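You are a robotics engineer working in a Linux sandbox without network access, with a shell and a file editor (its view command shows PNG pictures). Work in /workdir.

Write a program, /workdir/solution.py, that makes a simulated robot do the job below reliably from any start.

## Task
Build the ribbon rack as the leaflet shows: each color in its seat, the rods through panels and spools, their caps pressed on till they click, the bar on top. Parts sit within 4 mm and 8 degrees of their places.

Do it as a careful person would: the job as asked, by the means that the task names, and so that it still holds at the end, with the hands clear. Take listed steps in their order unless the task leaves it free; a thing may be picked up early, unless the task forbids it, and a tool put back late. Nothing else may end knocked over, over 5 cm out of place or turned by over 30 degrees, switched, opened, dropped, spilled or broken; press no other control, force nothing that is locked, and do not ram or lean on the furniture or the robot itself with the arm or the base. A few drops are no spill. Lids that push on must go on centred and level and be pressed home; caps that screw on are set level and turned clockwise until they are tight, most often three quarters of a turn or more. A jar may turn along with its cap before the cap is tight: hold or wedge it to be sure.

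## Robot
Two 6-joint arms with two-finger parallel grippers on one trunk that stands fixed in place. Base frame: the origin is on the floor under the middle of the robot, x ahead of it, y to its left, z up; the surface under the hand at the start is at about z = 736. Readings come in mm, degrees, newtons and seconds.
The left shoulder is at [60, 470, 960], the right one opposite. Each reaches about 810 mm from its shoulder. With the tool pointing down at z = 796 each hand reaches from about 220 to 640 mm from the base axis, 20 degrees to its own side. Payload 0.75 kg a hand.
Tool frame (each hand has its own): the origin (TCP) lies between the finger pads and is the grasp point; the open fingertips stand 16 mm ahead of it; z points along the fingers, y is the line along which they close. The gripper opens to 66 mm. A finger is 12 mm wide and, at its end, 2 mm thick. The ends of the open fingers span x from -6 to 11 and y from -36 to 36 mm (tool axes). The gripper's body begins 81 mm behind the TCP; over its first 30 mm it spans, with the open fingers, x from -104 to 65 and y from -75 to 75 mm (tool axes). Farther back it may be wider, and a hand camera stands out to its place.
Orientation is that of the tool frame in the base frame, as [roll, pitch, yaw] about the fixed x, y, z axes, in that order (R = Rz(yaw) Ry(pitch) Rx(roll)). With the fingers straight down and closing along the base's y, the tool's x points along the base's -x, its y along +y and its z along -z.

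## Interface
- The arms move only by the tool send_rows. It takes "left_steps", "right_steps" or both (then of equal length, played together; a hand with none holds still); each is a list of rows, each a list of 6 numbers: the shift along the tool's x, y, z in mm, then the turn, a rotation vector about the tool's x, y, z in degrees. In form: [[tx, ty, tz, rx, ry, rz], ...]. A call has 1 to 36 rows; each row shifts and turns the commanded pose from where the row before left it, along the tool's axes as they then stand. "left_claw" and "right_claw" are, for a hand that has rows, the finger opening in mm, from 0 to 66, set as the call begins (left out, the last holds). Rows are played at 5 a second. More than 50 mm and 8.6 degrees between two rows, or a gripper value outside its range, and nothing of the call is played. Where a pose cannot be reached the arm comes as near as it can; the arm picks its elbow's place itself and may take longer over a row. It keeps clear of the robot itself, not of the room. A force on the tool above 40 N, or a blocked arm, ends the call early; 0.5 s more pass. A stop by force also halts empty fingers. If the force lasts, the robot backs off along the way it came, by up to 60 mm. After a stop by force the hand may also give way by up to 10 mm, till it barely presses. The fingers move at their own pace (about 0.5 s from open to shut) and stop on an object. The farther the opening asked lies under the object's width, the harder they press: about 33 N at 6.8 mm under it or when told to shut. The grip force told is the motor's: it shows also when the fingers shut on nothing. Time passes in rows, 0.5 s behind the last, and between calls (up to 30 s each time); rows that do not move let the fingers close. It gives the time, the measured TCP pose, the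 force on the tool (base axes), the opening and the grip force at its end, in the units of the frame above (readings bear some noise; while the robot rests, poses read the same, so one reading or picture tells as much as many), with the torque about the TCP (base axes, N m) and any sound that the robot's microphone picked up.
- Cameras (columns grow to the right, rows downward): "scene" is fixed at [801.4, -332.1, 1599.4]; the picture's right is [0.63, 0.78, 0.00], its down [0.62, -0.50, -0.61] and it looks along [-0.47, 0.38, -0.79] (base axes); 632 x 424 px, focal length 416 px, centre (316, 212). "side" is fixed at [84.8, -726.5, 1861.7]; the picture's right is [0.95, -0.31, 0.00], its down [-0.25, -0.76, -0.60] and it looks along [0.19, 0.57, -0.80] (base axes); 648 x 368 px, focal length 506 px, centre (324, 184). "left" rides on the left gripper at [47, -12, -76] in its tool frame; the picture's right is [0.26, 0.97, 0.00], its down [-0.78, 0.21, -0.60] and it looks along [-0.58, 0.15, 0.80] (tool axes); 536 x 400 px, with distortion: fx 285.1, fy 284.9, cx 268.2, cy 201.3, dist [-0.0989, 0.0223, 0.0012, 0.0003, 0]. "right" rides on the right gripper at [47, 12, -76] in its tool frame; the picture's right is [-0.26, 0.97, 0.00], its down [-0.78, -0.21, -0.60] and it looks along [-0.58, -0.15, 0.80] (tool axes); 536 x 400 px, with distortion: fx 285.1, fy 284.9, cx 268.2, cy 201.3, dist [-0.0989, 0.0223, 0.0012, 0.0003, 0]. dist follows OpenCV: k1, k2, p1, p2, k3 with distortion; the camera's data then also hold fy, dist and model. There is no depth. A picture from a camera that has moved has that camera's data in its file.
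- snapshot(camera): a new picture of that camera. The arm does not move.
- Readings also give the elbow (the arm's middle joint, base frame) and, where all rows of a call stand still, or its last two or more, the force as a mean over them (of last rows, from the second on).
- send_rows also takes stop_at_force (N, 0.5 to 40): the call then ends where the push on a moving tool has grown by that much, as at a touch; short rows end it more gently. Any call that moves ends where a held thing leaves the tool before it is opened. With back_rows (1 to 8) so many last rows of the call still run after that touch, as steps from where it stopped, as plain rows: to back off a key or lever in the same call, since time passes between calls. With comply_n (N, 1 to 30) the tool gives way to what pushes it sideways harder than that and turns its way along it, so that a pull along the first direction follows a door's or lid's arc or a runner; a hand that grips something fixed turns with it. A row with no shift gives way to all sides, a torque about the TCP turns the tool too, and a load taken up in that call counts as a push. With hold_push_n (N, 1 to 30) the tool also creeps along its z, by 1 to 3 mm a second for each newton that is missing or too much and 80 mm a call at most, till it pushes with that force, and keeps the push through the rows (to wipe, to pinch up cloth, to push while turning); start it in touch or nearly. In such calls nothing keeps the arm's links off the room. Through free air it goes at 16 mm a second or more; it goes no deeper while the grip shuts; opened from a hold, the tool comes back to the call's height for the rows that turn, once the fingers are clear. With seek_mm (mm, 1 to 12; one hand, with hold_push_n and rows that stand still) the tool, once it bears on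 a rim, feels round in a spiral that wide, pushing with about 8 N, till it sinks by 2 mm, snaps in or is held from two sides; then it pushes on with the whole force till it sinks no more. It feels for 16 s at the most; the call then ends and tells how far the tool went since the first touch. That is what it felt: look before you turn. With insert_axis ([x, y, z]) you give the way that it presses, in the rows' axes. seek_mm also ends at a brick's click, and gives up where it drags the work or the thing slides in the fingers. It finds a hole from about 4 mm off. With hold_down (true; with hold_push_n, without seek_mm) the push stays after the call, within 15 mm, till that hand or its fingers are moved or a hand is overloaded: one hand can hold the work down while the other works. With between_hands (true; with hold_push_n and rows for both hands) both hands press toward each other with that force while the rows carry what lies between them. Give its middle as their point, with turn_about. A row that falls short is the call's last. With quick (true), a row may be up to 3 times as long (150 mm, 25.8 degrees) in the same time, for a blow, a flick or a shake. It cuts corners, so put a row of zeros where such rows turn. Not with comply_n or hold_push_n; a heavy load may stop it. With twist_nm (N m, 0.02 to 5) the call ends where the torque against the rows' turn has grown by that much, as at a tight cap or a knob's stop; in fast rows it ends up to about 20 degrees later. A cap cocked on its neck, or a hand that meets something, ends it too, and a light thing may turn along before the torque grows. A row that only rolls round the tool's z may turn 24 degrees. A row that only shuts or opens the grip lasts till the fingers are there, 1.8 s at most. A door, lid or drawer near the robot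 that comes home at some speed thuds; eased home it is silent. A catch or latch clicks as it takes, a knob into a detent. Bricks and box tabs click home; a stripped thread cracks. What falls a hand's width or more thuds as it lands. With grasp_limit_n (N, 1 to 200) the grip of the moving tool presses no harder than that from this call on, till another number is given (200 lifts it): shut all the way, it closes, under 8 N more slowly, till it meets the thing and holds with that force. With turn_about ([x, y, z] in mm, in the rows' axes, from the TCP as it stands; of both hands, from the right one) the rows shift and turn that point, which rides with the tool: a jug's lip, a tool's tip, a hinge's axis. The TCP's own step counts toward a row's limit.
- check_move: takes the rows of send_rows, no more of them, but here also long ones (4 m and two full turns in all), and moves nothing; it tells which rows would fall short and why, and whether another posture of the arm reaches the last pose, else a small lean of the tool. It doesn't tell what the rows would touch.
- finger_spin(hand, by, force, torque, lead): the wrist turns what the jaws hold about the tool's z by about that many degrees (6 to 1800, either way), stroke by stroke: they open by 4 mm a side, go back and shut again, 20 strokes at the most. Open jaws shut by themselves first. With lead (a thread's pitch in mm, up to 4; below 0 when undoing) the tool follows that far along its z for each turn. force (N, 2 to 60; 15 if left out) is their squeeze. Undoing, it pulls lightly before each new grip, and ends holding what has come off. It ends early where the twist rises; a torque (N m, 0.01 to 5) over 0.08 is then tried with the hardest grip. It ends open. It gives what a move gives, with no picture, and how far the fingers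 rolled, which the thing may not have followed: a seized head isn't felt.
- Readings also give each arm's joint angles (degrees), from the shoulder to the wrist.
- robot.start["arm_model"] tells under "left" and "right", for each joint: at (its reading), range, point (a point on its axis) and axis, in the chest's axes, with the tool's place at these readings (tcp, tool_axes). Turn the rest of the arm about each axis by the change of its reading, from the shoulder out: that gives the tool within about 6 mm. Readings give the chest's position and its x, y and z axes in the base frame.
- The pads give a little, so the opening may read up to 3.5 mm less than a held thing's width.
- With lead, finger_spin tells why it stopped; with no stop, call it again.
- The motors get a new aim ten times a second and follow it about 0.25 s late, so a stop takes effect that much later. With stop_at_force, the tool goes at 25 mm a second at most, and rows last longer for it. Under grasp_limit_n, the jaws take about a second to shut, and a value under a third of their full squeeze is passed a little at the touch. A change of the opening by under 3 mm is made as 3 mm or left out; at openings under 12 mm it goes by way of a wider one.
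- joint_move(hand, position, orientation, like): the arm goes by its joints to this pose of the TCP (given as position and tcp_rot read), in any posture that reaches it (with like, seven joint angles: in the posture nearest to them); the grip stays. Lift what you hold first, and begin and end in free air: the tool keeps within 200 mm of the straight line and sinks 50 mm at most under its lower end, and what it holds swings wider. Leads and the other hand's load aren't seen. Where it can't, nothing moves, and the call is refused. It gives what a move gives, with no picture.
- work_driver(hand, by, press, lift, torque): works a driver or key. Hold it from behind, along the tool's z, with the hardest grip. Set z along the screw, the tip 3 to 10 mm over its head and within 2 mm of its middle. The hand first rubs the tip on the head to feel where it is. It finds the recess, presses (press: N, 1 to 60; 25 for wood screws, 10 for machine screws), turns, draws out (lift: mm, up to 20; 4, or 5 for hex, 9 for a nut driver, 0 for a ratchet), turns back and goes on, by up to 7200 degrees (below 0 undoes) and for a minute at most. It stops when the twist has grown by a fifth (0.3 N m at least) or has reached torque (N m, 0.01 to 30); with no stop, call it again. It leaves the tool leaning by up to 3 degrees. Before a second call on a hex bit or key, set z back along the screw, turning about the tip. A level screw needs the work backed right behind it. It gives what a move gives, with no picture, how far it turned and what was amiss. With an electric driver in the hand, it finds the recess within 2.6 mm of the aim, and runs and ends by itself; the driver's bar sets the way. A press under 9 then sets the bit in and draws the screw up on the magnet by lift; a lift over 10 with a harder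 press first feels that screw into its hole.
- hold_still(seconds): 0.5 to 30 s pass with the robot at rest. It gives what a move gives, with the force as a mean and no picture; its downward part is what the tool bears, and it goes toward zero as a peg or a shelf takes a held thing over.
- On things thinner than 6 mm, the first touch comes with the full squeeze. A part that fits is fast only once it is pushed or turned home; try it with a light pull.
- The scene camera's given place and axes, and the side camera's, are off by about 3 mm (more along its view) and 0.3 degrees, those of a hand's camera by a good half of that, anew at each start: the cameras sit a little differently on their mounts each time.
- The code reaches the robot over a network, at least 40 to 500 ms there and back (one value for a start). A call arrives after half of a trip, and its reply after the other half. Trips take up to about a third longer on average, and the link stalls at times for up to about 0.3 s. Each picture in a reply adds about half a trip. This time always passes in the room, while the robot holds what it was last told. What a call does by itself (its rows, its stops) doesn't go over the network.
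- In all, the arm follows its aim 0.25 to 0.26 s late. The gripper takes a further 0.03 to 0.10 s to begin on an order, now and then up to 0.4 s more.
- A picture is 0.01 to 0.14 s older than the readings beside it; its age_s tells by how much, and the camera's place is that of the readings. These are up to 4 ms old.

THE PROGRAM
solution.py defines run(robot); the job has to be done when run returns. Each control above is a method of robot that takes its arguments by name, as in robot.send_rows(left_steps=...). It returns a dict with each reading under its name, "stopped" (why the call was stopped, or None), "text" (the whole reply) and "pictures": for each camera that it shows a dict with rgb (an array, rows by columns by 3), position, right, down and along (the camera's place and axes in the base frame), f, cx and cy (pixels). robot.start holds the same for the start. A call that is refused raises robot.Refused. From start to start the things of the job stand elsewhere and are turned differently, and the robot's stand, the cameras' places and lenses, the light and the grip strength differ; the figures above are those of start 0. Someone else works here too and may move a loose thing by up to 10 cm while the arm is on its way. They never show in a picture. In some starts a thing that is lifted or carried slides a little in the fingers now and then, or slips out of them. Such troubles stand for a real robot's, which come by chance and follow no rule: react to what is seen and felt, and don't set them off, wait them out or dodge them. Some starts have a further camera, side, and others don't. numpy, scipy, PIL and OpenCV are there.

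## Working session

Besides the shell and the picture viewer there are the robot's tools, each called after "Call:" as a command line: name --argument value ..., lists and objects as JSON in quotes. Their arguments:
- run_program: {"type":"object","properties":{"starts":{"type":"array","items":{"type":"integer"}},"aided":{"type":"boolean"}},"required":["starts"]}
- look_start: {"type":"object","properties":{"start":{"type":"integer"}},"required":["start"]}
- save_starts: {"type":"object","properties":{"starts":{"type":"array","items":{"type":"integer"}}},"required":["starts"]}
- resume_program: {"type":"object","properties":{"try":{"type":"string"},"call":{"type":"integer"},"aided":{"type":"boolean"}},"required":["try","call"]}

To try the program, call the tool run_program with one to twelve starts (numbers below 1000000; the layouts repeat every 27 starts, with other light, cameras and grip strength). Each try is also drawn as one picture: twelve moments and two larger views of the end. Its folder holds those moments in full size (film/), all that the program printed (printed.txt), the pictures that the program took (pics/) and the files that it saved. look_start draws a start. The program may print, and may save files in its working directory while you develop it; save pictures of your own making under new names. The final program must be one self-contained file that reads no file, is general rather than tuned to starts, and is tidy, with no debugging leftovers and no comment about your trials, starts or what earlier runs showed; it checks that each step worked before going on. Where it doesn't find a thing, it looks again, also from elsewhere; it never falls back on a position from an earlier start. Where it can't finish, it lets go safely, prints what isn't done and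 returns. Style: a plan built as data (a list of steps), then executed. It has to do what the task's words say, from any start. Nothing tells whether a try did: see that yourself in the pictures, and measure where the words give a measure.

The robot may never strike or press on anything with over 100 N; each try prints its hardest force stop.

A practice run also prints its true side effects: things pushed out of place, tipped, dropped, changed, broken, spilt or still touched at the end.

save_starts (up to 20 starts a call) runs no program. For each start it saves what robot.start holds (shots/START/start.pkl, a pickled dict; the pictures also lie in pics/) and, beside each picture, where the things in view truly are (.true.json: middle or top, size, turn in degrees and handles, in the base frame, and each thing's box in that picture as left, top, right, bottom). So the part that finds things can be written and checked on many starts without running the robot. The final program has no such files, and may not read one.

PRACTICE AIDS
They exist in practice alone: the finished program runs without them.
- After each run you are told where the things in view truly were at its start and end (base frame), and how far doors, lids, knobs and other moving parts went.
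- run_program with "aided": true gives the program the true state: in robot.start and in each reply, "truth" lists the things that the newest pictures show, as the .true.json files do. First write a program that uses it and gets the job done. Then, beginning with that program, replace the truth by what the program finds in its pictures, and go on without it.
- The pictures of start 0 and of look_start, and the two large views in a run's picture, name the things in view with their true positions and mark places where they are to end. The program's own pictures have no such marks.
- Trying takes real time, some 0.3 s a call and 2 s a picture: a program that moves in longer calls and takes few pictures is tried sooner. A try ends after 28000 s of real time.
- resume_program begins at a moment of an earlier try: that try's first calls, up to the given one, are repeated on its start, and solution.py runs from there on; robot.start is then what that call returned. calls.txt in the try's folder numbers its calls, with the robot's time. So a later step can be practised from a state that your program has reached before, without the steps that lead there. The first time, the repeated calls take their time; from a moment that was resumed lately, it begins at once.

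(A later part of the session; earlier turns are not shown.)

```bash
cd /workdir/dev && cat src/85_build.py src/90_plan.py
```

```text
# ---------------------------------------------------------------------------------------------------
# The steps of the job

# Per kind of part: its points that enter a seat first, how truly they have to come (along the seat's axes),
# and whether the other hand has to watch.
Fitting = collections.namedtuple("Fitting", "points tolerance watched")
FITTING = dict(
    base=Fitting([(0, 0, 0)], (3, 3, 2), False),
    spool=Fitting([(0, -14, -18), (0, 14, -18)], (0.9, 1.5, 2), False),
    panel=Fitting([(0, -25, -TENON_LENGTH), (0, 25, -TENON_LENGTH)], (0.6, 0.65, 1.8), True),
    rod=Fitting([(ROD_LENGTH, 0, 0)], (2, 1, 1), False),
    cap=Fitting([(-8.5, 0, 0)], (2, 0.8, 0.8), False),
    bar=Fitting([(-PANEL_X, 0, 0), (PANEL_X, 0, 0)], (0.8, 0.6, 1.8), True))
PRESSES = (0, 4, 8, 12, 16, 20, 24, 28)  # N
IN_PLACE = play(3, 6)
ATTEMPTS = 8


def off_axis(name, pose, seat):
    """The angle by which a part is turned from the nearest of its symmetric poses in a seat."""
    turned = inverse(pose) @ seat.pose @ HANDLING[kind_of(name)].symmetries
    return Rotation.from_matrix(turned[:, :3, :3]).magnitude().min()


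def nudge(name, seat, attempt, distance, drift):
    """A small motion in the holder's axes for a part that has caught: a shift, or a tilt if it is far in."""
    aside = 0.35 * attempt ** 0.8 * turn(seat.way, 2.4 * attempt)[:3, 1] * FITTING[kind_of(name)].tolerance
    depth = seat.entry - distance
    if depth < 40:
        return shift(*aside - drift)
    pivot = shift(*seat.pose[:3, 3] - seat.way * depth / 4)
    return pivot @ from_step(np.r_[0, 0, 0, np.cross(3 * aside / depth, seat.way)]) @ inverse(pivot)


class Builder(Chooser):
    """Carries out the steps of the plan."""

    def __init__(self, robot):
        super().__init__(robot)
        self.fast = set()  # the caps that are pressed home

    def find_missing(self):
        """Looks for all things whose place is not known."""
        missing = [name for name in SEARCH_ORDER if name not in self.world.parent]
        if missing:
            self.search(missing, if_seen=[] if self.bareness.any() else ["printer"])
        if self.world.parent["base"] == "table" and self.world.pose("base")[1, 0] > 0:
            self.world.hand_over("base", "table", turn(Z, np.pi))

    def offset(self, name, seat):
        """How far a part is from a seat, in the holder's axes."""
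        return self.world.pose(name, seat.holder)[:3, 3] - seat.pose[:3, 3]

    def is_seated(self, name, seat):
        return (self.world.parent.get(name) == seat.holder and np.linalg.norm(self.offset(name, seat)) < IN_PLACE[0]
                and off_axis(name, self.world.local[name], seat) < IN_PLACE[3])

    def is_threaded(self, name, seat):
        """Whether a part that goes in from the side is at least partway in."""
        offset = self.offset(name, seat)
        return not seat.way[2] and offset @ seat.way < seat.entry and np.linalg.norm(np.cross(offset, seat.way)) < 6

    def grips(self, hand, name):
        return -5 < self.world.opening[hand] - HANDLING[kind_of(name)].width < 3

    def grasp(self, hand, name, aim):
        """Shuts the fingers on a part, with the tool at that pose on it."""
        world, handling = self.world, HANDLING[kind_of(name)]
        self.travel(hand, world.pose(name) @ aim @ shift(z=-HOVER))
        self.insist(self.look(hand, name), name, play(0, 0), play(4, 8))
        way = -(world.pose(name) @ aim)[:3, 2]
        self.approach(hand, world.pose(name) @ aim @ shift(z=-18), way, claw=handling.opening)
        self.look(hand, name)
        self.align(hand, world.pose(name) @ aim, way, np.eye(4), [(3, 0, 10)], (1.3, 1, 1.3))
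        self.set_claw(hand, 0)
        note("grasp", name, world.opening[hand], self.reply[f"{hand}_grip_force"])
        if not self.grips(hand, name):
            raise Trouble(f"the {name} is not between the fingers")

    def take(self, name, seat, transfer):
        """Takes hold of a part, and lifts it unless it is threaded into its seat."""
        world, hand, holder = self.world, transfer.hand, self.world.parent[name]
        self.park(other(hand))
        self.grasp(hand, name, transfer.aim)
        tool, place, threaded = world.pose(hand), world.local[name], self.is_threaded(name, seat)
        world.put(name, hand, inverse(transfer.grip), free_play(name, play(1.5, 2.5)))
        self.jostle(holder, 1.5)
        try:
            if not threaded:
                self.slide(hand, shift(z=LIFT) @ tool, 1.5 * SLOW)
            self.look(hand, holder)
        except Trouble:  # the part sticks, or the holder has come along: set it down again
            self.slide(hand, tool, SLOW, touching=True)
            world.put(name, holder, place, free_play(name, play(2, 4)))
            raise
        note("in hand", step_between(inverse(transfer.grip), world.local[name]) / play(1, 1))

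    def pick(self, name, seat):
        """Sees to it that a hand holds the part, or its twin if that is easier to get. Tells where it is to go."""
        transfer = self.choose(name, seat)
        twin = name.replace("first", "second")
        if twin != name and self.world.parent[name] == self.world.parent.get(twin) != "base":
            rival = self.choose(twin, seat)
            if rival.cost < transfer.cost:
                self.world.swap(name, twin)
                transfer = rival
        note("choice", transfer.cost, transfer.hand, transfer.seat.holder, transfer.seat.pose[:3, 3], "lean", np.arccos(-transfer.grip[2, 2]) / DEG)
        if np.isinf(transfer.cost):
            raise Trouble(f"the {name} is out of reach")
        if self.world.parent[name] not in HANDS:
            self.take(name, seat, transfer)
        return transfer

    def tool_at(self, name, transfer, distance, nudged=np.eye(4)):
        """The tool's pose that has the part so far before its seat."""
        return (self.world.pose(transfer.seat.holder) @ nudged @ shift(*distance * transfer.seat.way) @ transfer.goal
                @ self.world.pose(transfer.hand, name))

    def lead_in(self, name, transfer):
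        """Lines the held part up with its seat and moves it in. Where it catches, it comes again a little aside."""
        world, hand, seat, fitting = self.world, transfer.hand, transfer.seat, FITTING[kind_of(name)]
        tool_at, way = functools.partial(self.tool_at, name, transfer), self.way_of(seat)
        outside, unturned = tool_at(seat.entry + STAND_OFF), inverse(transfer.goal) @ seat.pose
        if not self.is_threaded(name, seat):
            self.travel(hand, shift(z=12) @ outside)
        watched = fitting.watched and self.watch(other(hand), world.pose(name)[:3, 3] - 20 * Z)

        def distance_seen():
            if watched:
                self.look(other(hand), seat.holder, name)
            sight = self.look(hand, seat.holder)
            if kind_of(name) == "rod" and self.offset(name, seat) @ seat.way > seat.entry + 15:
                self.fit_tilt(sight, name)
            if not self.grips(hand, name):
                raise Trouble(f"the {name} has slipped out of the fingers")
            if np.any(np.array(gap_between(world.pose(hand, name), transfer.grip)) > (7, 10 * DEG)):
                raise Trouble(f"the {name} has slid in the fingers")
            return self.offset(name, seat) @ seat.way

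        try:
            distance, drift = distance_seen(), np.zeros(3)
            for attempt in range(8):
                nudged = nudge(name, seat, attempt, distance, drift)
                if distance > seat.entry - min(12, seat.entry / 3):
                    self.approach(hand, tool_at(seat.entry + 8), way)
                    distance = distance_seen()
                    self.align(hand, tool_at(seat.entry + 2.5, nudged), way, world.local[name] @ unturned, *fitting[:2])
                for stage in [stage for stage in seat.stages if stage < min(distance, seat.entry)]:
                    self.slide(hand, tool_at(stage, nudged), SLOW if stage < 20 else 2 * SLOW, touching=True)
                    self.jostle(seat.holder, 1.5)
                    world.loosen(name, free_play(name, play(0.4, 0.3 if kind_of(name) == "rod" else 0.8)))
                    distance = distance_seen()
                    note(" stage", stage, self.offset(name, seat), step_between(seat.pose, world.pose(name, seat.holder) @ inverse(transfer.goal) @ seat.pose)[3:] / DEG)
                    if distance > stage + 3.5:
                        break
                    nudged = np.eye(4) if kind_of(name) == "rod" else nudged
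                else:
                    return
                miss = apply(world.pose(name, seat.holder) @ unturned - seat.pose, fitting.points).mean(0)
                drift = 0.8 * drift + 0.5 * np.clip(miss - miss @ seat.way * seat.way, -1.5, 1.5)
                note("CAUGHT", name, distance, miss, drift)
                self.slide(hand, tool_at(distance + 8), touching=True)
            raise Trouble(f"the {name} does not go in")
        except Trouble:  # back along the way in, so that the hand is free to rise
            if self.grips(hand, name):
                length = max(0, (outside - world.pose(hand))[:3, 3] @ way)
                self.slide(hand, shift(*length * way) @ world.pose(hand), touching=True)
            raise

    def open_and_leave(self, hand):
        self.set_claw(hand, min(WIDE_OPEN, self.world.opening[hand] + LET_GO + 1))
        self.slide(hand, self.world.pose(hand) @ shift(z=-HOVER))
        self.set_claw(hand, WIDE_OPEN)

    def inspect(self, hand, name):
        """Looks where a part has come to rest."""
        world, holder = self.world, self.world.parent[name]
        threaded = kind_of(name) == "rod" and holder == "base"
        sight = self.look(hand, holder)
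        before = world.local[name]
        if threaded:
            self.insist(sight, name, play((3, 0.4, 0.4), 0.2), play((10, 0.6, 0.6), 0.3))
        else:
            self.insist(sight, name, play(1.2, 2), play(6, 12))
        note("seated", name, (world.local[name] - before)[:3, 3], gap_between(world.local[name], before)[1] / DEG, sight.edge_match(world, [name]), sight.colour_match(world, [name]))

    def let_go(self, name, transfer):
        self.world.put(name, transfer.seat.holder, transfer.goal, play(0, 0))
        self.jostle(transfer.seat.holder, 0.7)
        self.open_and_leave(transfer.hand)
        if name not in self.fast:
            self.inspect(transfer.hand, name)

    def squeeze(self, aims, forces, way):
        """Takes both hands from one aim (joint readings) to another while their push on each other changes evenly."""
        rows = {}
        for hand in HANDS:
            torques = np.outer(np.linspace(*forces, 6), self.torques(hand, self.world.joints[hand], -SIDE[hand] * way))
            start, *path = np.linspace(aims[0][hand], aims[1][hand], 6)
            rows[hand] = self.drives[hand].rows(start, path, torques)
        self.send(rows)

    def press_together(self, name, transfer, rod):
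        """Presses the cap in the right hand ever harder against the rod in the left, till it clicks."""
        world, way = self.world, self.way_of(transfer.seat)
        rod_home = shift(*way * np.clip(-self.offset(rod, SEATS[rod]) @ X, 0, 4)) @ world.pose("left")
        home = dict(left=world.readings_for("left", rod_home),
                    right=world.readings_for("right", self.tool_at(name, transfer, 0)))
        aims = [dict(world.joints), home]
        for forces in itertools.pairwise(PRESSES):
            self.squeeze(aims[-2:], forces, way)
            for hand in HANDS:
                note("squeeze", forces, hand, self.world.pose(hand, "base")[:3, 3], (home[hand] - self.world.joints[hand]) / DEG, self.reply[f"{hand}_ft_force"], self.world.opening[hand])
            aims.append({hand: aims[-1][hand] + 0.7 * (home[hand] - world.joints[hand]) for hand in HANDS})
            if self.clicked:
                self.fast.add(name)
                world.put(name, "base", transfer.goal, SEATED)
            if name in self.fast or not self.grips("right", name):
                break
        self.jostle("base", 3)
        self.squeeze([aims[-2], dict(world.joints)], (forces[1], 0), way)
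        for hand in HANDS:
            note("squeeze", 0, hand, self.world.pose(hand, "base")[:3, 3], (home[hand] - self.world.joints[hand]) / DEG, self.reply[f"{hand}_ft_force"], self.world.opening[hand])

    def make_handy(self, name):
        """Moves the base if the hands cannot work at both its ends; first the bar, if that makes room for it."""
        world, without_bar = self.world, self.imagined()
        present = self.awkwardness(world.local[name]) if world.parent[name] == "table" else np.inf
        if present < AWKWARD:
            return True
        without_bar.world.forget("bar")
        (cost, place), (least, wanted) = self.handy_place(), without_bar.handy_place()
        note("handy", present, cost, place and place.pose[:2, 3], least, wanted and wanted.pose[:2, 3])
        if least + STOPOVER_COST < cost or world.parent["bar"] in HANDS:
            aside = [stop for stop in self.stopovers("bar") if gap_between(wanted.pose, stop.pose)[0] > 220]
            if aside:
                name, cost, place = "bar", least, min(aside, key=lambda stop: self.choose("bar", stop).cost)
        if cost + STOPOVER_COST >= present:
            return True
        self.set_in(name, place)
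        world.forget(name)
        return False

    def set_in(self, name, seat):
        """Moves a part to its seat, or one stop nearer to it. True once it is seen there."""
        if self.is_seated(name, seat):
            _, hand, aim, *_ = self.choose(name, seat)
            self.travel(hand, self.world.pose(name) @ aim @ shift(z=-HOVER))
            self.inspect(hand, name)
        else:
            transfer = self.pick(name, seat)
            self.lead_in(name, transfer)
            self.let_go(name, transfer)
        return self.is_seated(name, seat)

    def press_on(self, name, seat, rod):
        """Like set_in, for a cap: the left hand holds the rod against the push. True once the cap is fast."""
        if name not in self.fast:
            pressed_before, transfer = self.is_seated(name, seat), self.pick(name, seat)
            if transfer.seat is seat:
                aims, costs = self.taking_costs("left", rod)
                self.grasp("left", rod, aims.reshape(-1, 4, 4)[np.argmin(costs + HANDLING["rod"].grip_costs)])
                self.jostle("base", 1.5)
            self.clicked = False
            self.lead_in(name, transfer)
            if transfer.seat is seat:
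                self.press_together(name, transfer, rod)
                self.open_and_leave("left")
            self.let_go(name, transfer)
            if pressed_before and self.is_seated(name, seat):  # it goes no farther: the click went unheard
                self.fast.add(name)
        return name in self.fast

    def stand_clear(self):
        """Lays down what the hands hold, and takes them out of the way."""
        for hand in HANDS:
            for name in self.world.things(hand):
                transfers = [self.choose(name, place) for place in self.stopovers(name)]
                for transfer in sorted(transfers, key=lambda transfer: transfer.cost)[:3]:
                    with contextlib.suppress(Trouble, self.robot.Refused):
                        if self.world.things(hand) and np.isfinite(transfer.cost):
                            self.lead_in(name, transfer)
                            self.let_go(name, transfer)
            with contextlib.suppress(Trouble, self.robot.Refused):
                self.park(hand)

    def recover(self):
        """Gets both hands into free air, and notes what they no longer hold."""
        world = self.world
        for hand in HANDS:
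            for name in world.things(hand):
                if not self.grips(hand, name):
                    world.forget(name)
            with contextlib.suppress(Trouble, self.robot.Refused):
                if not world.things(hand):
                    self.open_and_leave(hand)

    def carry_out(self, action, name, *details):
        """Works at a step of the plan till it is done."""
        self.setbacks = 0
        for _ in range(ATTEMPTS):
            try:
                self.find_missing()
                if getattr(self, action)(name, *details):
                    return
            except (Trouble, self.robot.Refused) as trouble:
                print(f"Trouble with the {name}: {trouble}")
                note("TROUBLE", trouble)
                self.setbacks += 1
                self.recover()
        raise Trouble(f"the {name} is not in its place after {ATTEMPTS} attempts")


# ---------------------------------------------------------------------------------------------------
# The plan, in the leaflet's order. In the base, x runs to the right and y to the back.

def spool_row(y, *colours):
    return [("set_in", f"{colour} spool", Seat(shift((number - 2) * SEAT_PITCH, y, AXIS_Z), Z, DIVIDER_HEIGHT))
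            for number, colour in enumerate(colours)]


def panel_seat(x):
    return Seat(shift(x, 0, PANEL_Z), Z, TENON_LENGTH, (9, -0.5))


def rod_seat(y):
    return Seat(shift(-PANEL_X - 5, y, AXIS_Z), -X, ROD_LENGTH, (155, 110, 65, 28, 8, -0.5), hands=["left"])


def cap_seat(y):
    return Seat(shift(CAP_X, y, AXIS_Z), X, CAP_BORE, (1,), hands=["right"])


PLAN = [
    ("make_handy", "base"),
    *spool_row(ROW_Y, "purple", "pink", "teal", "brown", "black"),
    *spool_row(-ROW_Y, "red", "orange", "yellow", "green", "blue"),
    ("set_in", "first panel", panel_seat(-PANEL_X)),
    ("set_in", "second panel", panel_seat(PANEL_X)),
    ("set_in", "first rod", rod_seat(ROW_Y)),
    ("set_in", "second rod", rod_seat(-ROW_Y)),
    ("press_on", "first cap", cap_seat(ROW_Y), "first rod"),
    ("press_on", "second cap", cap_seat(-ROW_Y), "second rod"),
    ("set_in", "bar", Seat(shift(z=PANEL_Z + NOTCH_Z - BAR_NOTCH), Z, PANEL_TOP - NOTCH_Z + BAR_NOTCH, (8, -0.5)))]
SEATS = {name: details[0] for _, name, *details in PLAN if details}


def run(robot):
    builder = Builder(robot)
    for number, step in enumerate(PLAN):
        try:
            builder.carry_out(*step)
        except Trouble as trouble:
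            print(f"Giving up: {trouble}. Not in place: " + ", ".join(name for _, name, *_ in PLAN[number:]))
            break
    else:
        print("The rack is built.")
    builder.stand_clear()
```

```bash
cd /workdir/dev && cat src/00_head.py src/10_solids.py src/20_kit.py src/30_picture.py
```

```text
"""Builds the ribbon rack with two soft arms.

The cameras' pictures are matched against models of the parts; one Kalman filter holds the places of
all things together with the errors of the arms and the cameras. The job is the list PLAN at the end
of this file. Lengths are in mm, angles in radians, forces in N.
"""
import collections
import contextlib
import copy
import functools
import itertools

import cv2
import numpy as np
from scipy.spatial.transform import Rotation

DEG = np.pi / 180
X, Y, Z = np.eye(3)
HANDS = ("left", "right")


class Trouble(Exception):
    """A step did not work out."""


# ---------------------------------------------------------------------------------------------------
# Rigid motions

def unit(v):
    return v / np.maximum(np.linalg.norm(v, axis=-1, keepdims=True), 1e-12)


def skew(v):
    return np.array([[0, -v[2], v[1]], [v[2], 0, -v[0]], [-v[1], v[0], 0]], float)


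def shift(x=0.0, y=0.0, z=0.0):
    pose = np.eye(4)
    pose[:3, 3] = x, y, z
    return pose


def turn(axis, angle):
    k, pose = skew(axis), np.eye(4)
    pose[:3, :3] += np.sin(angle) * k + (1 - np.cos(angle)) * k @ k
    return pose


def inverse(pose):
    back = np.eye(4)
    back[:3, :3] = pose[:3, :3].T
    back[:3, 3] = -pose[:3, 3] @ pose[:3, :3]
    return back


def apply(pose, points):
    return np.asarray(points, float) @ pose[:3, :3].T + pose[:3, 3]


def from_step(step):
    """The pose that a shift followed by a rotation vector leads to."""
    pose = turn(unit(np.asarray(step[3:], float)), np.linalg.norm(step[3:]))
    pose[:3, 3] = step[:3]
    return pose


def step_between(a, b):
    """The shift and rotation vector that lead from pose a to pose b, in the axes of a."""
    between = inverse(a) @ b
    return np.r_[between[:3, 3], Rotation.from_matrix(between[:3, :3]).as_rotvec()]


def gap_between(a, b):
    """Distance and angle between two poses."""
    step = step_between(a, b)
    return np.linalg.norm(step[:3]), np.linalg.norm(step[3:])


def adjoint(pose):
    """Maps a small step in the axes of the pose to the same motion in the axes that it is given in."""
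    out = np.zeros((6, 6))
    out[:3, :3] = out[3:, 3:] = pose[:3, :3]
    out[:3, 3:] = skew(pose[:3, 3]) @ pose[:3, :3]
    return out


def heading(pose):
    return np.arctan2(pose[1, 0], pose[0, 0])


# ---------------------------------------------------------------------------------------------------
# Shapes

class Solid:
    """A convex solid spanned by parallel polygons with equally many corners."""

    def __init__(self, rings, stuff):
        rings = np.array(rings, float)
        nexts, count = np.roll(rings, -1, 1), rings.shape[1]
        self.stuff = stuff
        self.corners = np.vstack(rings)
        self.middle = self.corners.mean(0)
        self.radius = np.linalg.norm(self.corners - self.middle, axis=1).max()
        lid = np.cross(*(rings[0, 1:3] - rings[0, 0]))
        normals = unit(np.vstack([lid, *np.cross(nexts[1:] - rings[:-1], rings[1:] - nexts[:-1]), lid]))
        on_face = np.vstack([rings[0, 0], *rings[:-1], rings[-1, 0]])
        self.normals = normals * np.sign(np.sum(normals * (on_face - self.middle), 1))[:, None]
        self.offsets = np.sum(self.normals * on_face, 1)
        faces = np.pad(self.normals, ((count - 1, count - 1), (0, 0)), "edge").reshape(-1, count, 3)
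        around = np.stack([rings, nexts, faces[:-1], faces[1:]], 2)
        along = np.stack([rings[:-1], rings[1:], faces[1:-1], np.roll(faces[1:-1], 1, 1)], 2)
        self.edges = np.vstack([*around, *along])

    def hit(self, eye, rays):
        """Where unit rays from the eye enter the solid (infinite if they miss), and the normals there."""
        slopes = rays @ self.normals.T
        slopes[np.abs(slopes) < 1e-9] = 1e-9
        reach = (self.offsets - self.normals @ eye) / slopes
        entries = np.where(slopes < 0, reach, -np.inf)
        face = entries.argmax(1)
        entry = entries[np.arange(len(rays)), face]
        leave = np.where(slopes > 0, reach, np.inf).min(1)
        return np.where((entry < leave) & (entry > 0), entry, np.inf), self.normals[face]


def prism(x0, x1, outline, stuff):
    return Solid([[(x, y, z) for y, z in outline] for x in (x0, x1)], stuff)


def box(xs, ys, zs, stuff):
    return prism(*xs, [(ys[0], zs[0]), (ys[1], zs[0]), (ys[1], zs[1]), (ys[0], zs[1])], stuff)


def lathed(profile, stuff, y=0.0, z=0.0):
    """A round solid along x from its (x, radius) profile, with polygons of the same mean radius."""
    count = 32 if profile[0][1] > 12 else 20
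    angles = np.arange(count) * 2 * np.pi / count
    circle = np.c_[0 * angles, np.cos(angles), np.sin(angles)] * (1 + (np.pi / count) ** 2 / 4)
    return Solid([circle * radius + (x, y, z) for x, radius in profile], stuff)


def drum(x0, x1, radius, stuff, y=0.0, z=0.0):
    return lathed([(x0, radius), (x1, radius)], stuff, y, z)


def knob(x0, x1, radius, rounding, stuff):
    """A drum whose edge at x1 is rounded."""
    return lathed([(x0, radius)] + [(x1 + np.sign(x0 - x1) * rounding * (1 - np.sin(angle)),
                                     radius - rounding * (1 - np.cos(angle)))
                                    for angle in np.linspace(0, np.pi / 2, 5)], stuff)


class Shape:
    """Solids that move together. Stress tells how much each edge counts; 'bulk' solids only hide others."""

    def __init__(self, solids):
        self.solids = solids
        self.middles = np.array([s.middle for s in solids])
        self.radii = np.array([s.radius for s in solids])
        self.corners = np.vstack([s.corners for s in solids])
        self.edges = np.vstack([s.edges for s in solids])
        self.stress = np.concatenate([[float(s.stuff != "bulk")] * len(s.edges) for s in solids])
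        self.sharp = np.sum(self.edges[:, 2] * self.edges[:, 3], 1) < np.cos(25 * DEG)


# ---------------------------------------------------------------------------------------------------
# The kit. Round parts have their axis along x; holders have their origin on the table.

COLOURS = dict(  # as multiples of the table's grey
    table=(1, 1, 1), oak=(1.04, .79, .54), pine=(1, .8, .56), white=(.88, .84, .76), slate=(.42, .43, .47),
    bore=(.25, .21, .17), slot=(.45, .3, .17), finger=(.16, .15, .13), bulk=(.16, .15, .13), cap=(.3, .62, .58),
    red=(.85, .21, .16), orange=(1.15, .6, .17), yellow=(1.1, .9, .15), green=(.39, .73, .31),
    blue=(.26, .44, .87), purple=(.53, .29, .67), pink=(1.18, .72, .83), teal=(.2, .61, .58),
    brown=(.6, .35, .2), black=(.2, .18, .17), coal=(.26, .26, .26), flange=(.88, .84, .76), paper=(1.4, 1.4, 1.4))
STUFFS = list(COLOURS)
TABLE, BULK = STUFFS.index("table"), STUFFS.index("bulk")
PAINTED = [number for number, stuff in enumerate(STUFFS) if stuff not in ("bore", "slot", "finger", "flange")]
TABLE_LEVEL, DARK_LEVEL = 140.0, 8.0
LOG_COLOURS = np.log(np.array(list(COLOURS.values())) * TABLE_LEVEL + DARK_LEVEL)

PLATE_TOP, ROW_Y, SEAT_PITCH, PANEL_X = 18.0, 36.0, 26.2, 75.5
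HOLE_Z, NOTCH_Z, PANEL_TOP, TENON_LENGTH = 22.8, 67.0, 81.0, 15.0
ROD_LENGTH, HEAD_LENGTH, BAR_NOTCH = 172.0, 17.4, 6.0
PANEL_Z, AXIS_Z, DIVIDER_HEIGHT, CAP_X, CAP_BORE = 18.6, 41.4, 14.0, 92.6, 8.0


def seats(y, z, count, height, stuff):
    """Two sloping rails with dividers between them."""
    rail, end = ((10.4, 0), (20.3, 0), (20.3, 7.3), (17.2, 7.3)), count * SEAT_PITCH / 2 + 1.4
    ridge = ((-1.5, 0), (1.5, 0), (1.5, height - 4), (0.5, height), (-0.5, height), (-1.5, height - 4))
    return ([prism(-end, end, [(y + side * a, z + b) for a, b in rail], stuff) for side in (-1, 1)]
            + [Solid([[(x + a, y + side * 14, z + b) for a, b in ridge] for side in (-1, 1)], stuff)
               for x in (np.arange(count + 1) - count / 2) * SEAT_PITCH])


def base_shape():
    solids = [box((-100, 100), (-70, 70), (0, PLATE_TOP), "oak")]
    for side in (-1, 1):
        solids.append(box(side * PANEL_X + np.r_[-5.75, 5.75], (-25.8, 25.8), (17, PLATE_TOP + 0.02), "slot"))
        solids += seats(side * ROW_Y, PLATE_TOP, 5, DIVIDER_HEIGHT, "pine")
    return Shape(solids)


def spool_shape(colour):
    return Shape([drum(-10.4, 10.4, 21.7, colour), drum(-11.1, -9.7, 23, "flange"), drum(9.7, 11.1, 23, "flange"),
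                  drum(-11.12, 11.12, 16.8, colour), drum(-11.14, 11.14, 9.5, "flange"),
                  drum(-11.16, 11.16, 6.2, "bore")])


def panel_shape():
    outline = [(-66, 0), (66, 0), (66, 45.3), (40.5, NOTCH_Z), (-40.5, NOTCH_Z), (-66, 45.3)]
    solids = [prism(-5, 5, outline, "white"), box((-5, 5), (-25, 25), (-TENON_LENGTH, 0), "white")]
    for side in (-1, 1):
        ear = [(side * y, z) for y, z in ((6.75, NOTCH_Z), (40.5, NOTCH_Z), (24, PANEL_TOP), (6.75, PANEL_TOP))]
        solids += [prism(-5, 5, ear, "white"), drum(-5.02, 5.02, 4.5, "bore", side * ROW_Y, HOLE_Z)]
    return Shape(solids)


def rod_shape():
    shape = Shape([knob(0, -HEAD_LENGTH, 11, 2.5, "pine"),
                   lathed([(-1, 3.9), (ROD_LENGTH - 5.5, 3.9), (ROD_LENGTH, 1.7)], "pine")])
    shape.stress[shape.edges[:, 0, 0] > ROD_LENGTH - 6] = 8  # seen from the head, only the tip shows the tilt
    return shape


def cap_shape():
    return Shape([knob(-8.5, 8.5, 11, 2.7, "cap"), drum(-8.52, 0, 4, "finger")])


def bar_shape():
    feet = ((-94, -PANEL_X - 5.8), (5.8 - PANEL_X, PANEL_X - 5.8), (PANEL_X + 5.8, 94))
    return Shape([box((-94, 94), (-6, 6), (BAR_NOTCH, 18), "oak")]
                 + [box(xs, (-6, 6), (0, BAR_NOTCH), "oak") for xs in feet])


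def tray_shape():
    return Shape([box((-123, 123), (-24, 24), (0, 5), "coal")] + seats(0, 5, 9, 7.5, "coal"))


def stand_shape():
    return Shape([box((-25, 75), (-60, 60), (0, 17.5), "slate"), box((75, 165), (-60, 60), (0, 7), "slate")]
                 + [box((120.5, 148.5), (y - 1.5, y + 1.5), (7, 10), "slate") for y in (-38.5, -19.5, 19.5, 38.5)])


def cradle_shape():
    return Shape([box((-7.2, 163.5), (-40, 40), (0, 4.6), "slate")]
                 + [box((x - 4, x + 4), ys, (4.6, 21.8), "slate") for x in (16, 140.7)
                    for ys in ((-40, -30), (-22, 22), (30, 40))])


def printer_shape():
    return Shape([box((-55, 55), (-60, 60), (0, 70), "slate"), box((-87, 33), (-40, 40), (70, 71), "paper")])


@functools.lru_cache
def finger_shape(opening):
    """Both fingers in the tool's axes, from sections given as (z, least x, most x, inner face, outer face)."""
    def piece(side, stuff, *sections):
        return Solid([[(x, side * (opening / 2 + y), z) for x, y in ((a, near), (b, near), (b, far), (a, far))]
                      for z, a, b, near, far in sections], stuff)

    widest = (-41, -32, 33, 5, 27)
    return Shape([solid for side in (-1, 1) for solid in (
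        piece(side, "finger", (16, -0.8, 9.6, 0, 0.3), (-20, -13.4, 15.7, 3.4, 19.5)),
        piece(side, "bulk", (-15, -14, 17, 2.7, 19), widest),
        piece(side, "bulk", widest, (-72, -28, 28, 7, 32)))])


def tray(*colours):
    return {f"{colour} spool": shift(2 * SEAT_PITCH * (place - 2), 0, 28.5) for place, colour in enumerate(colours)}


PACKING = {  # what stands on the table, with the parts that come in it
    "base": {},
    "first tray": tray("teal", "yellow", "black", "red", "purple"),
    "second tray": tray("green", "brown", "orange", "pink", "blue"),
    "stand": {"first panel": shift(0, 0, 18.4), "second panel": shift(50, 0, 18.4),
              "first cap": shift(134.4, 29, 18.1), "second cap": shift(134.4, -29, 18.1)},
    "cradle": {"first rod": shift(0.8, 25.9, 20.4), "second rod": shift(0.8, -25.9, 20.4)},
    "bar": {},
    "printer": {}}


def kind_of(name):
    return name.split()[-1]


def shape_of(name):
    makers = dict(base=base_shape, tray=tray_shape, stand=stand_shape, cradle=cradle_shape, bar=bar_shape,
                  printer=printer_shape, panel=panel_shape, rod=rod_shape, cap=cap_shape,
                  spool=lambda: spool_shape(name.split()[0]))
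    return makers[kind_of(name)]()


SHAPES = {name: shape_of(name) for holder, parts in PACKING.items() for name in (holder, *parts)}


# ---------------------------------------------------------------------------------------------------
# Pictures, and the outlines of shapes in them

UNSHADE = np.eye(3) - 0.2  # lets brightness count less than hue


class Picture:
    """One picture with its lens. The camera's axes are x to the right, y down and z along the view."""

    def __init__(self, data):
        self.rgb = cv2.GaussianBlur(np.asarray(data["rgb"], np.float32), (0, 0), 0.7)
        self.size = np.array(self.rgb.shape[1::-1])
        self.focal = np.array([data["f"], data.get("fy", data["f"])], float)
        self.centre = np.array([data["cx"], data["cy"]], float) - 0.5
        self.bend = np.array(data.get("dist", np.zeros(5)), float)
        left, _, right = np.linalg.svd(np.c_[data["right"], data["down"], data["along"]])
        self.told_pose = shift(*data["position"])
        self.told_pose[:3, :3] = left @ right

    def _bent(self, flat):
        k1, k2, p1, p2, k3 = self.bend
        x, y = flat[..., 0], flat[..., 1]
        r2 = x * x + y * y
        radial = 1 + r2 * (k1 + r2 * (k2 + r2 * k3))
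        return np.stack([x * radial + 2 * p1 * x * y + p2 * (r2 + 2 * x * x),
                         y * radial + p1 * (r2 + 2 * y * y) + 2 * p2 * x * y], -1)

    def project(self, points):
        """Pixels of points in the camera's axes; those behind it land far outside the picture."""
        flat = np.clip(points[..., :2] / np.maximum(points[..., 2:], 1e-3), -4, 4)
        return self._bent(flat) * self.focal + self.centre

    def rays(self, pixels):
        wanted = (pixels - self.centre) / self.focal
        flat = wanted.copy()
        for _ in range(8):
            flat += wanted - self._bent(flat)
        return unit(np.concatenate([flat, np.ones_like(flat[..., :1])], -1))

    def shows(self, pixels, border=3):
        return np.all((pixels >= border) & (pixels <= self.size - 1 - border), -1)

    def colours(self, pixels):
        """Colours at a two-dimensional array of pixels."""
        return cv2.remap(self.rgb, pixels.astype(np.float32), None, cv2.INTER_LINEAR,
                         borderMode=cv2.BORDER_REPLICATE)


def cast(scene, rays):
    """Depth, owner, stuff and normal of what rays meet in a scene: a list of (shape, pose in the camera)."""
    depth = np.full(len(rays), np.inf)
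    owner = np.full(len(rays), -1)
    stuff = np.full(len(rays), TABLE)
    normal = np.zeros((len(rays), 3))
    for number, (shape, pose) in enumerate(scene):
        middles = apply(pose, shape.middles)
        slack = np.sum(middles ** 2, 1) - shape.radii ** 2
        near = middles @ rays.T > np.where(slack > 0, np.sqrt(np.abs(slack)), -np.inf)[:, None]
        eye = inverse(pose)[:3, 3]
        for solid, mask in zip(shape.solids, near):
            chosen = np.flatnonzero(mask)
            if len(chosen):
                entry, face = solid.hit(eye, rays[chosen] @ pose[:3, :3])
                closer = entry < depth[chosen]
                chosen = chosen[closer]
                depth[chosen], owner[chosen], stuff[chosen] = entry[closer], number, STUFFS.index(solid.stuff)
                normal[chosen] = face[closer] @ pose[:3, :3].T
    return depth, owner, stuff, normal


class Outline:
    """Points on those edges of a scene that the picture should show, and the edges found near them."""

    def __init__(self, picture, scene, wanted, spacing):
        self.picture = picture
        parts = [self._sample(number, *scene[number], spacing) for number in wanted]
        self.owner, self.points, self.tangents = map(np.concatenate, zip(*parts))
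        self.pixels = picture.project(self.points)
        along = unit(picture.project(self.points + 0.1 * self.tangents) - self.pixels)
        self.across = along[:, ::-1] * (1, -1)
        count = max(1, len(self.pixels))
        self._keep(picture.shows(self.pixels))
        depth, in_front, _, _ = cast(scene, unit(self.points))
        clear = depth > np.linalg.norm(self.points, axis=1) - 0.4
        self.share_in_view = float(np.sum(clear | np.isin(in_front, wanted)) / count)
        self._keep(clear)
        _, owner_a, stuff_a, normal_a = cast(scene, picture.rays(self.pixels - 1.4 * self.across))
        _, owner_b, stuff_b, normal_b = cast(scene, picture.rays(self.pixels + 1.4 * self.across))
        self.contrast = LOG_COLOURS[stuff_b] - LOG_COLOURS[stuff_a]
        self.bold = np.linalg.norm(self.contrast, axis=1) > 0.5
        self.outer = owner_a != owner_b
        differs = (stuff_a != stuff_b) | (np.sum(normal_a * normal_b, 1) < 0.85)
        masked = (stuff_a == BULK) | (stuff_b == BULK)
        self._keep(differs & ~masked & ((owner_a == self.owner) | (owner_b == self.owner)))

    def _keep(self, mask):
        for name, value in list(vars(self).items()):
            if isinstance(value, np.ndarray):
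                setattr(self, name, value[mask])

    def _sample(self, number, shape, pose, spacing):
        starts, ends, face_a, face_b = shape.edges.transpose(1, 0, 2)
        sight = inverse(pose)[:3, 3] - (starts + ends) / 2
        front_a, front_b = np.sum(face_a * sight, 1) > 0, np.sum(face_b * sight, 1) > 0
        seen = (front_a != front_b) | (front_a & shape.sharp)
        lengths = np.linalg.norm(np.cross(ends - starts, sight), axis=1) / np.sum(sight ** 2, 1)
        marks = np.r_[0, np.cumsum(np.minimum(lengths, 2) * seen * shape.stress * self.picture.focal[0] / spacing)]
        at = np.arange(0.5, marks[-1])
        edge = np.searchsorted(marks, at, "right") - 1
        share = (at - marks[edge]) / (marks[edge + 1] - marks[edge])
        run = ends[edge] - starts[edge]
        return np.full(len(at), number), apply(pose, starts[edge] + share[:, None] * run), unit(run) @ pose[:3, :3].T

    def slopes(self):
        """How many pixels each point moves across its edge per small step of its owner, in camera axes."""
        pull = np.stack([np.sum((self.picture.project(self.points + 0.01 * axis) - self.pixels) * self.across, 1)
                         for axis in np.eye(3)], 1) / 0.01
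        return np.c_[pull, np.cross(self.points, pull)]

    def search(self, reach):
        """Offsets (pixels across each edge) of the best edges within reach, and their worth from 0 to 1."""
        steps = np.arange(-reach - 3, reach + 4)
        line = self.pixels[:, None] + steps[None, :, None] * self.across[:, None]
        along = self.across[:, None, ::-1] * (1.5, -1.5)
        one, other = self.picture.colours(line + along), self.picture.colours(line - along)
        profile = (one + other + self.picture.colours(line)) / 3
        rise = np.linalg.norm(profile[:, 3:-1] - profile[:, 1:-3], axis=2)
        before, peak, after = rise[:, :-2], rise[:, 1:-1], rise[:, 2:]
        sideways = np.linalg.norm((one - other)[:, 3:-3], axis=2) / 1.5
        logs = np.log(profile + DARK_LEVEL)
        change = logs[:, 5:-1] - logs[:, 1:-5]
        amount = np.linalg.norm(change, axis=2)
        expected = np.linalg.norm(self.contrast, axis=1)[:, None]
        cosines = [np.sum(unit(change @ lens) * unit(self.contrast @ lens)[:, None], 2) for lens in (np.eye(3), UNSHADE)]
        agreement = np.clip(1.3 * np.maximum(*cosines), 0, 1) ** 2
        worth = np.where(self.bold[:, None], agreement * np.tanh(amount / (0.3 * expected + 1e-6)) ** 2,
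                         0.6 * np.tanh(amount / 0.2) ** 2)
        worth *= np.exp(-(sideways / (0.45 * peak + 1)) ** 2) * np.tanh(peak / 6) ** 2
        worth *= (peak > before) & (peak >= after) & self.picture.shows(line[:, 3:-3], 1)
        offsets = steps[3:-3] + np.clip(0.5 * (before - after) / np.minimum(before - 2 * peak + after, -1e-6), -1, 1)
        best = np.argsort(-worth, 1)[:, :2 + reach // 6]
        return np.take_along_axis(offsets, best, 1), np.take_along_axis(worth, best, 1)


def settle(slopes, offsets, worth, weight, start, blur, final=0.7):
    """The step, in units of its own prior spread, that best lays the outline points on found edges.

    Returns it with the information that the edges gave and how well each point is matched.
    """
    step, eye = start.copy(), np.eye(len(start))
    for sigma in np.r_[np.geomspace(max(blur, final), final, 7), final, final]:
        misses = offsets - (slopes @ step)[:, None]
        votes = worth * np.exp(-0.5 * (misses / sigma) ** 2)
        matched = votes.sum(1)
        aim = np.sum(votes * offsets, 1) / np.maximum(matched, 1e-9)
        pull = slopes * (weight * matched / (matched + 0.25) / sigma ** 2)[:, None]
        information = pull.T @ slopes
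        step = np.linalg.solve(information + eye, pull.T @ aim)
    return step, information, np.minimum(matched, 1)


def best_step(slopes, offsets, worth, weight, random):
    """Like settle, but first tries many steps that the prior allows, so as not to slip by an edge."""
    values, vectors = np.linalg.eigh(slopes.T @ (slopes * weight[:, None]) / weight.sum())
    spreads, modes = np.sqrt(np.abs(values[-8:])), vectors[:, -8:]
    some = random.choice(len(slopes), 250, p=weight / weight.sum())
    moves = (slopes[some] @ modes).astype(np.float32)
    near_offsets, near_worth = offsets[some].astype(np.float32), worth[some].astype(np.float32)
    blur = max(1.2, 0.3 * spreads[-1])
    tries = (1.2 * random.standard_normal((900, len(spreads)))).astype(np.float32)
    while True:
        misses = near_offsets - (tries @ moves.T)[:, :, None]
        fit = (near_worth * np.maximum(0, 1 - (misses / (2 * blur)) ** 2)).max(2).mean(1)
        tries = tries[np.argsort(0.5 * np.sum(tries ** 2, 1) - 2 * weight.sum() * fit)[:30]]
        if blur <= 1.2:
            break
        scatter = np.minimum(0.6, 0.7 * blur / np.maximum(spreads, 1e-6))
        tries = np.vstack([tries] + [tries + scatter * random.standard_normal(tries.shape) for _ in range(14)])
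        tries, blur = tries.astype(np.float32), max(1.2, 0.7 * blur)
    results = [settle(slopes, offsets, worth, weight, modes @ start, 2.0) for start in (tries[0], tries[3], 0 * tries[0])]
    return max(results, key=lambda result: 2 * weight @ result[2] - 0.5 * result[0] @ result[0])
```

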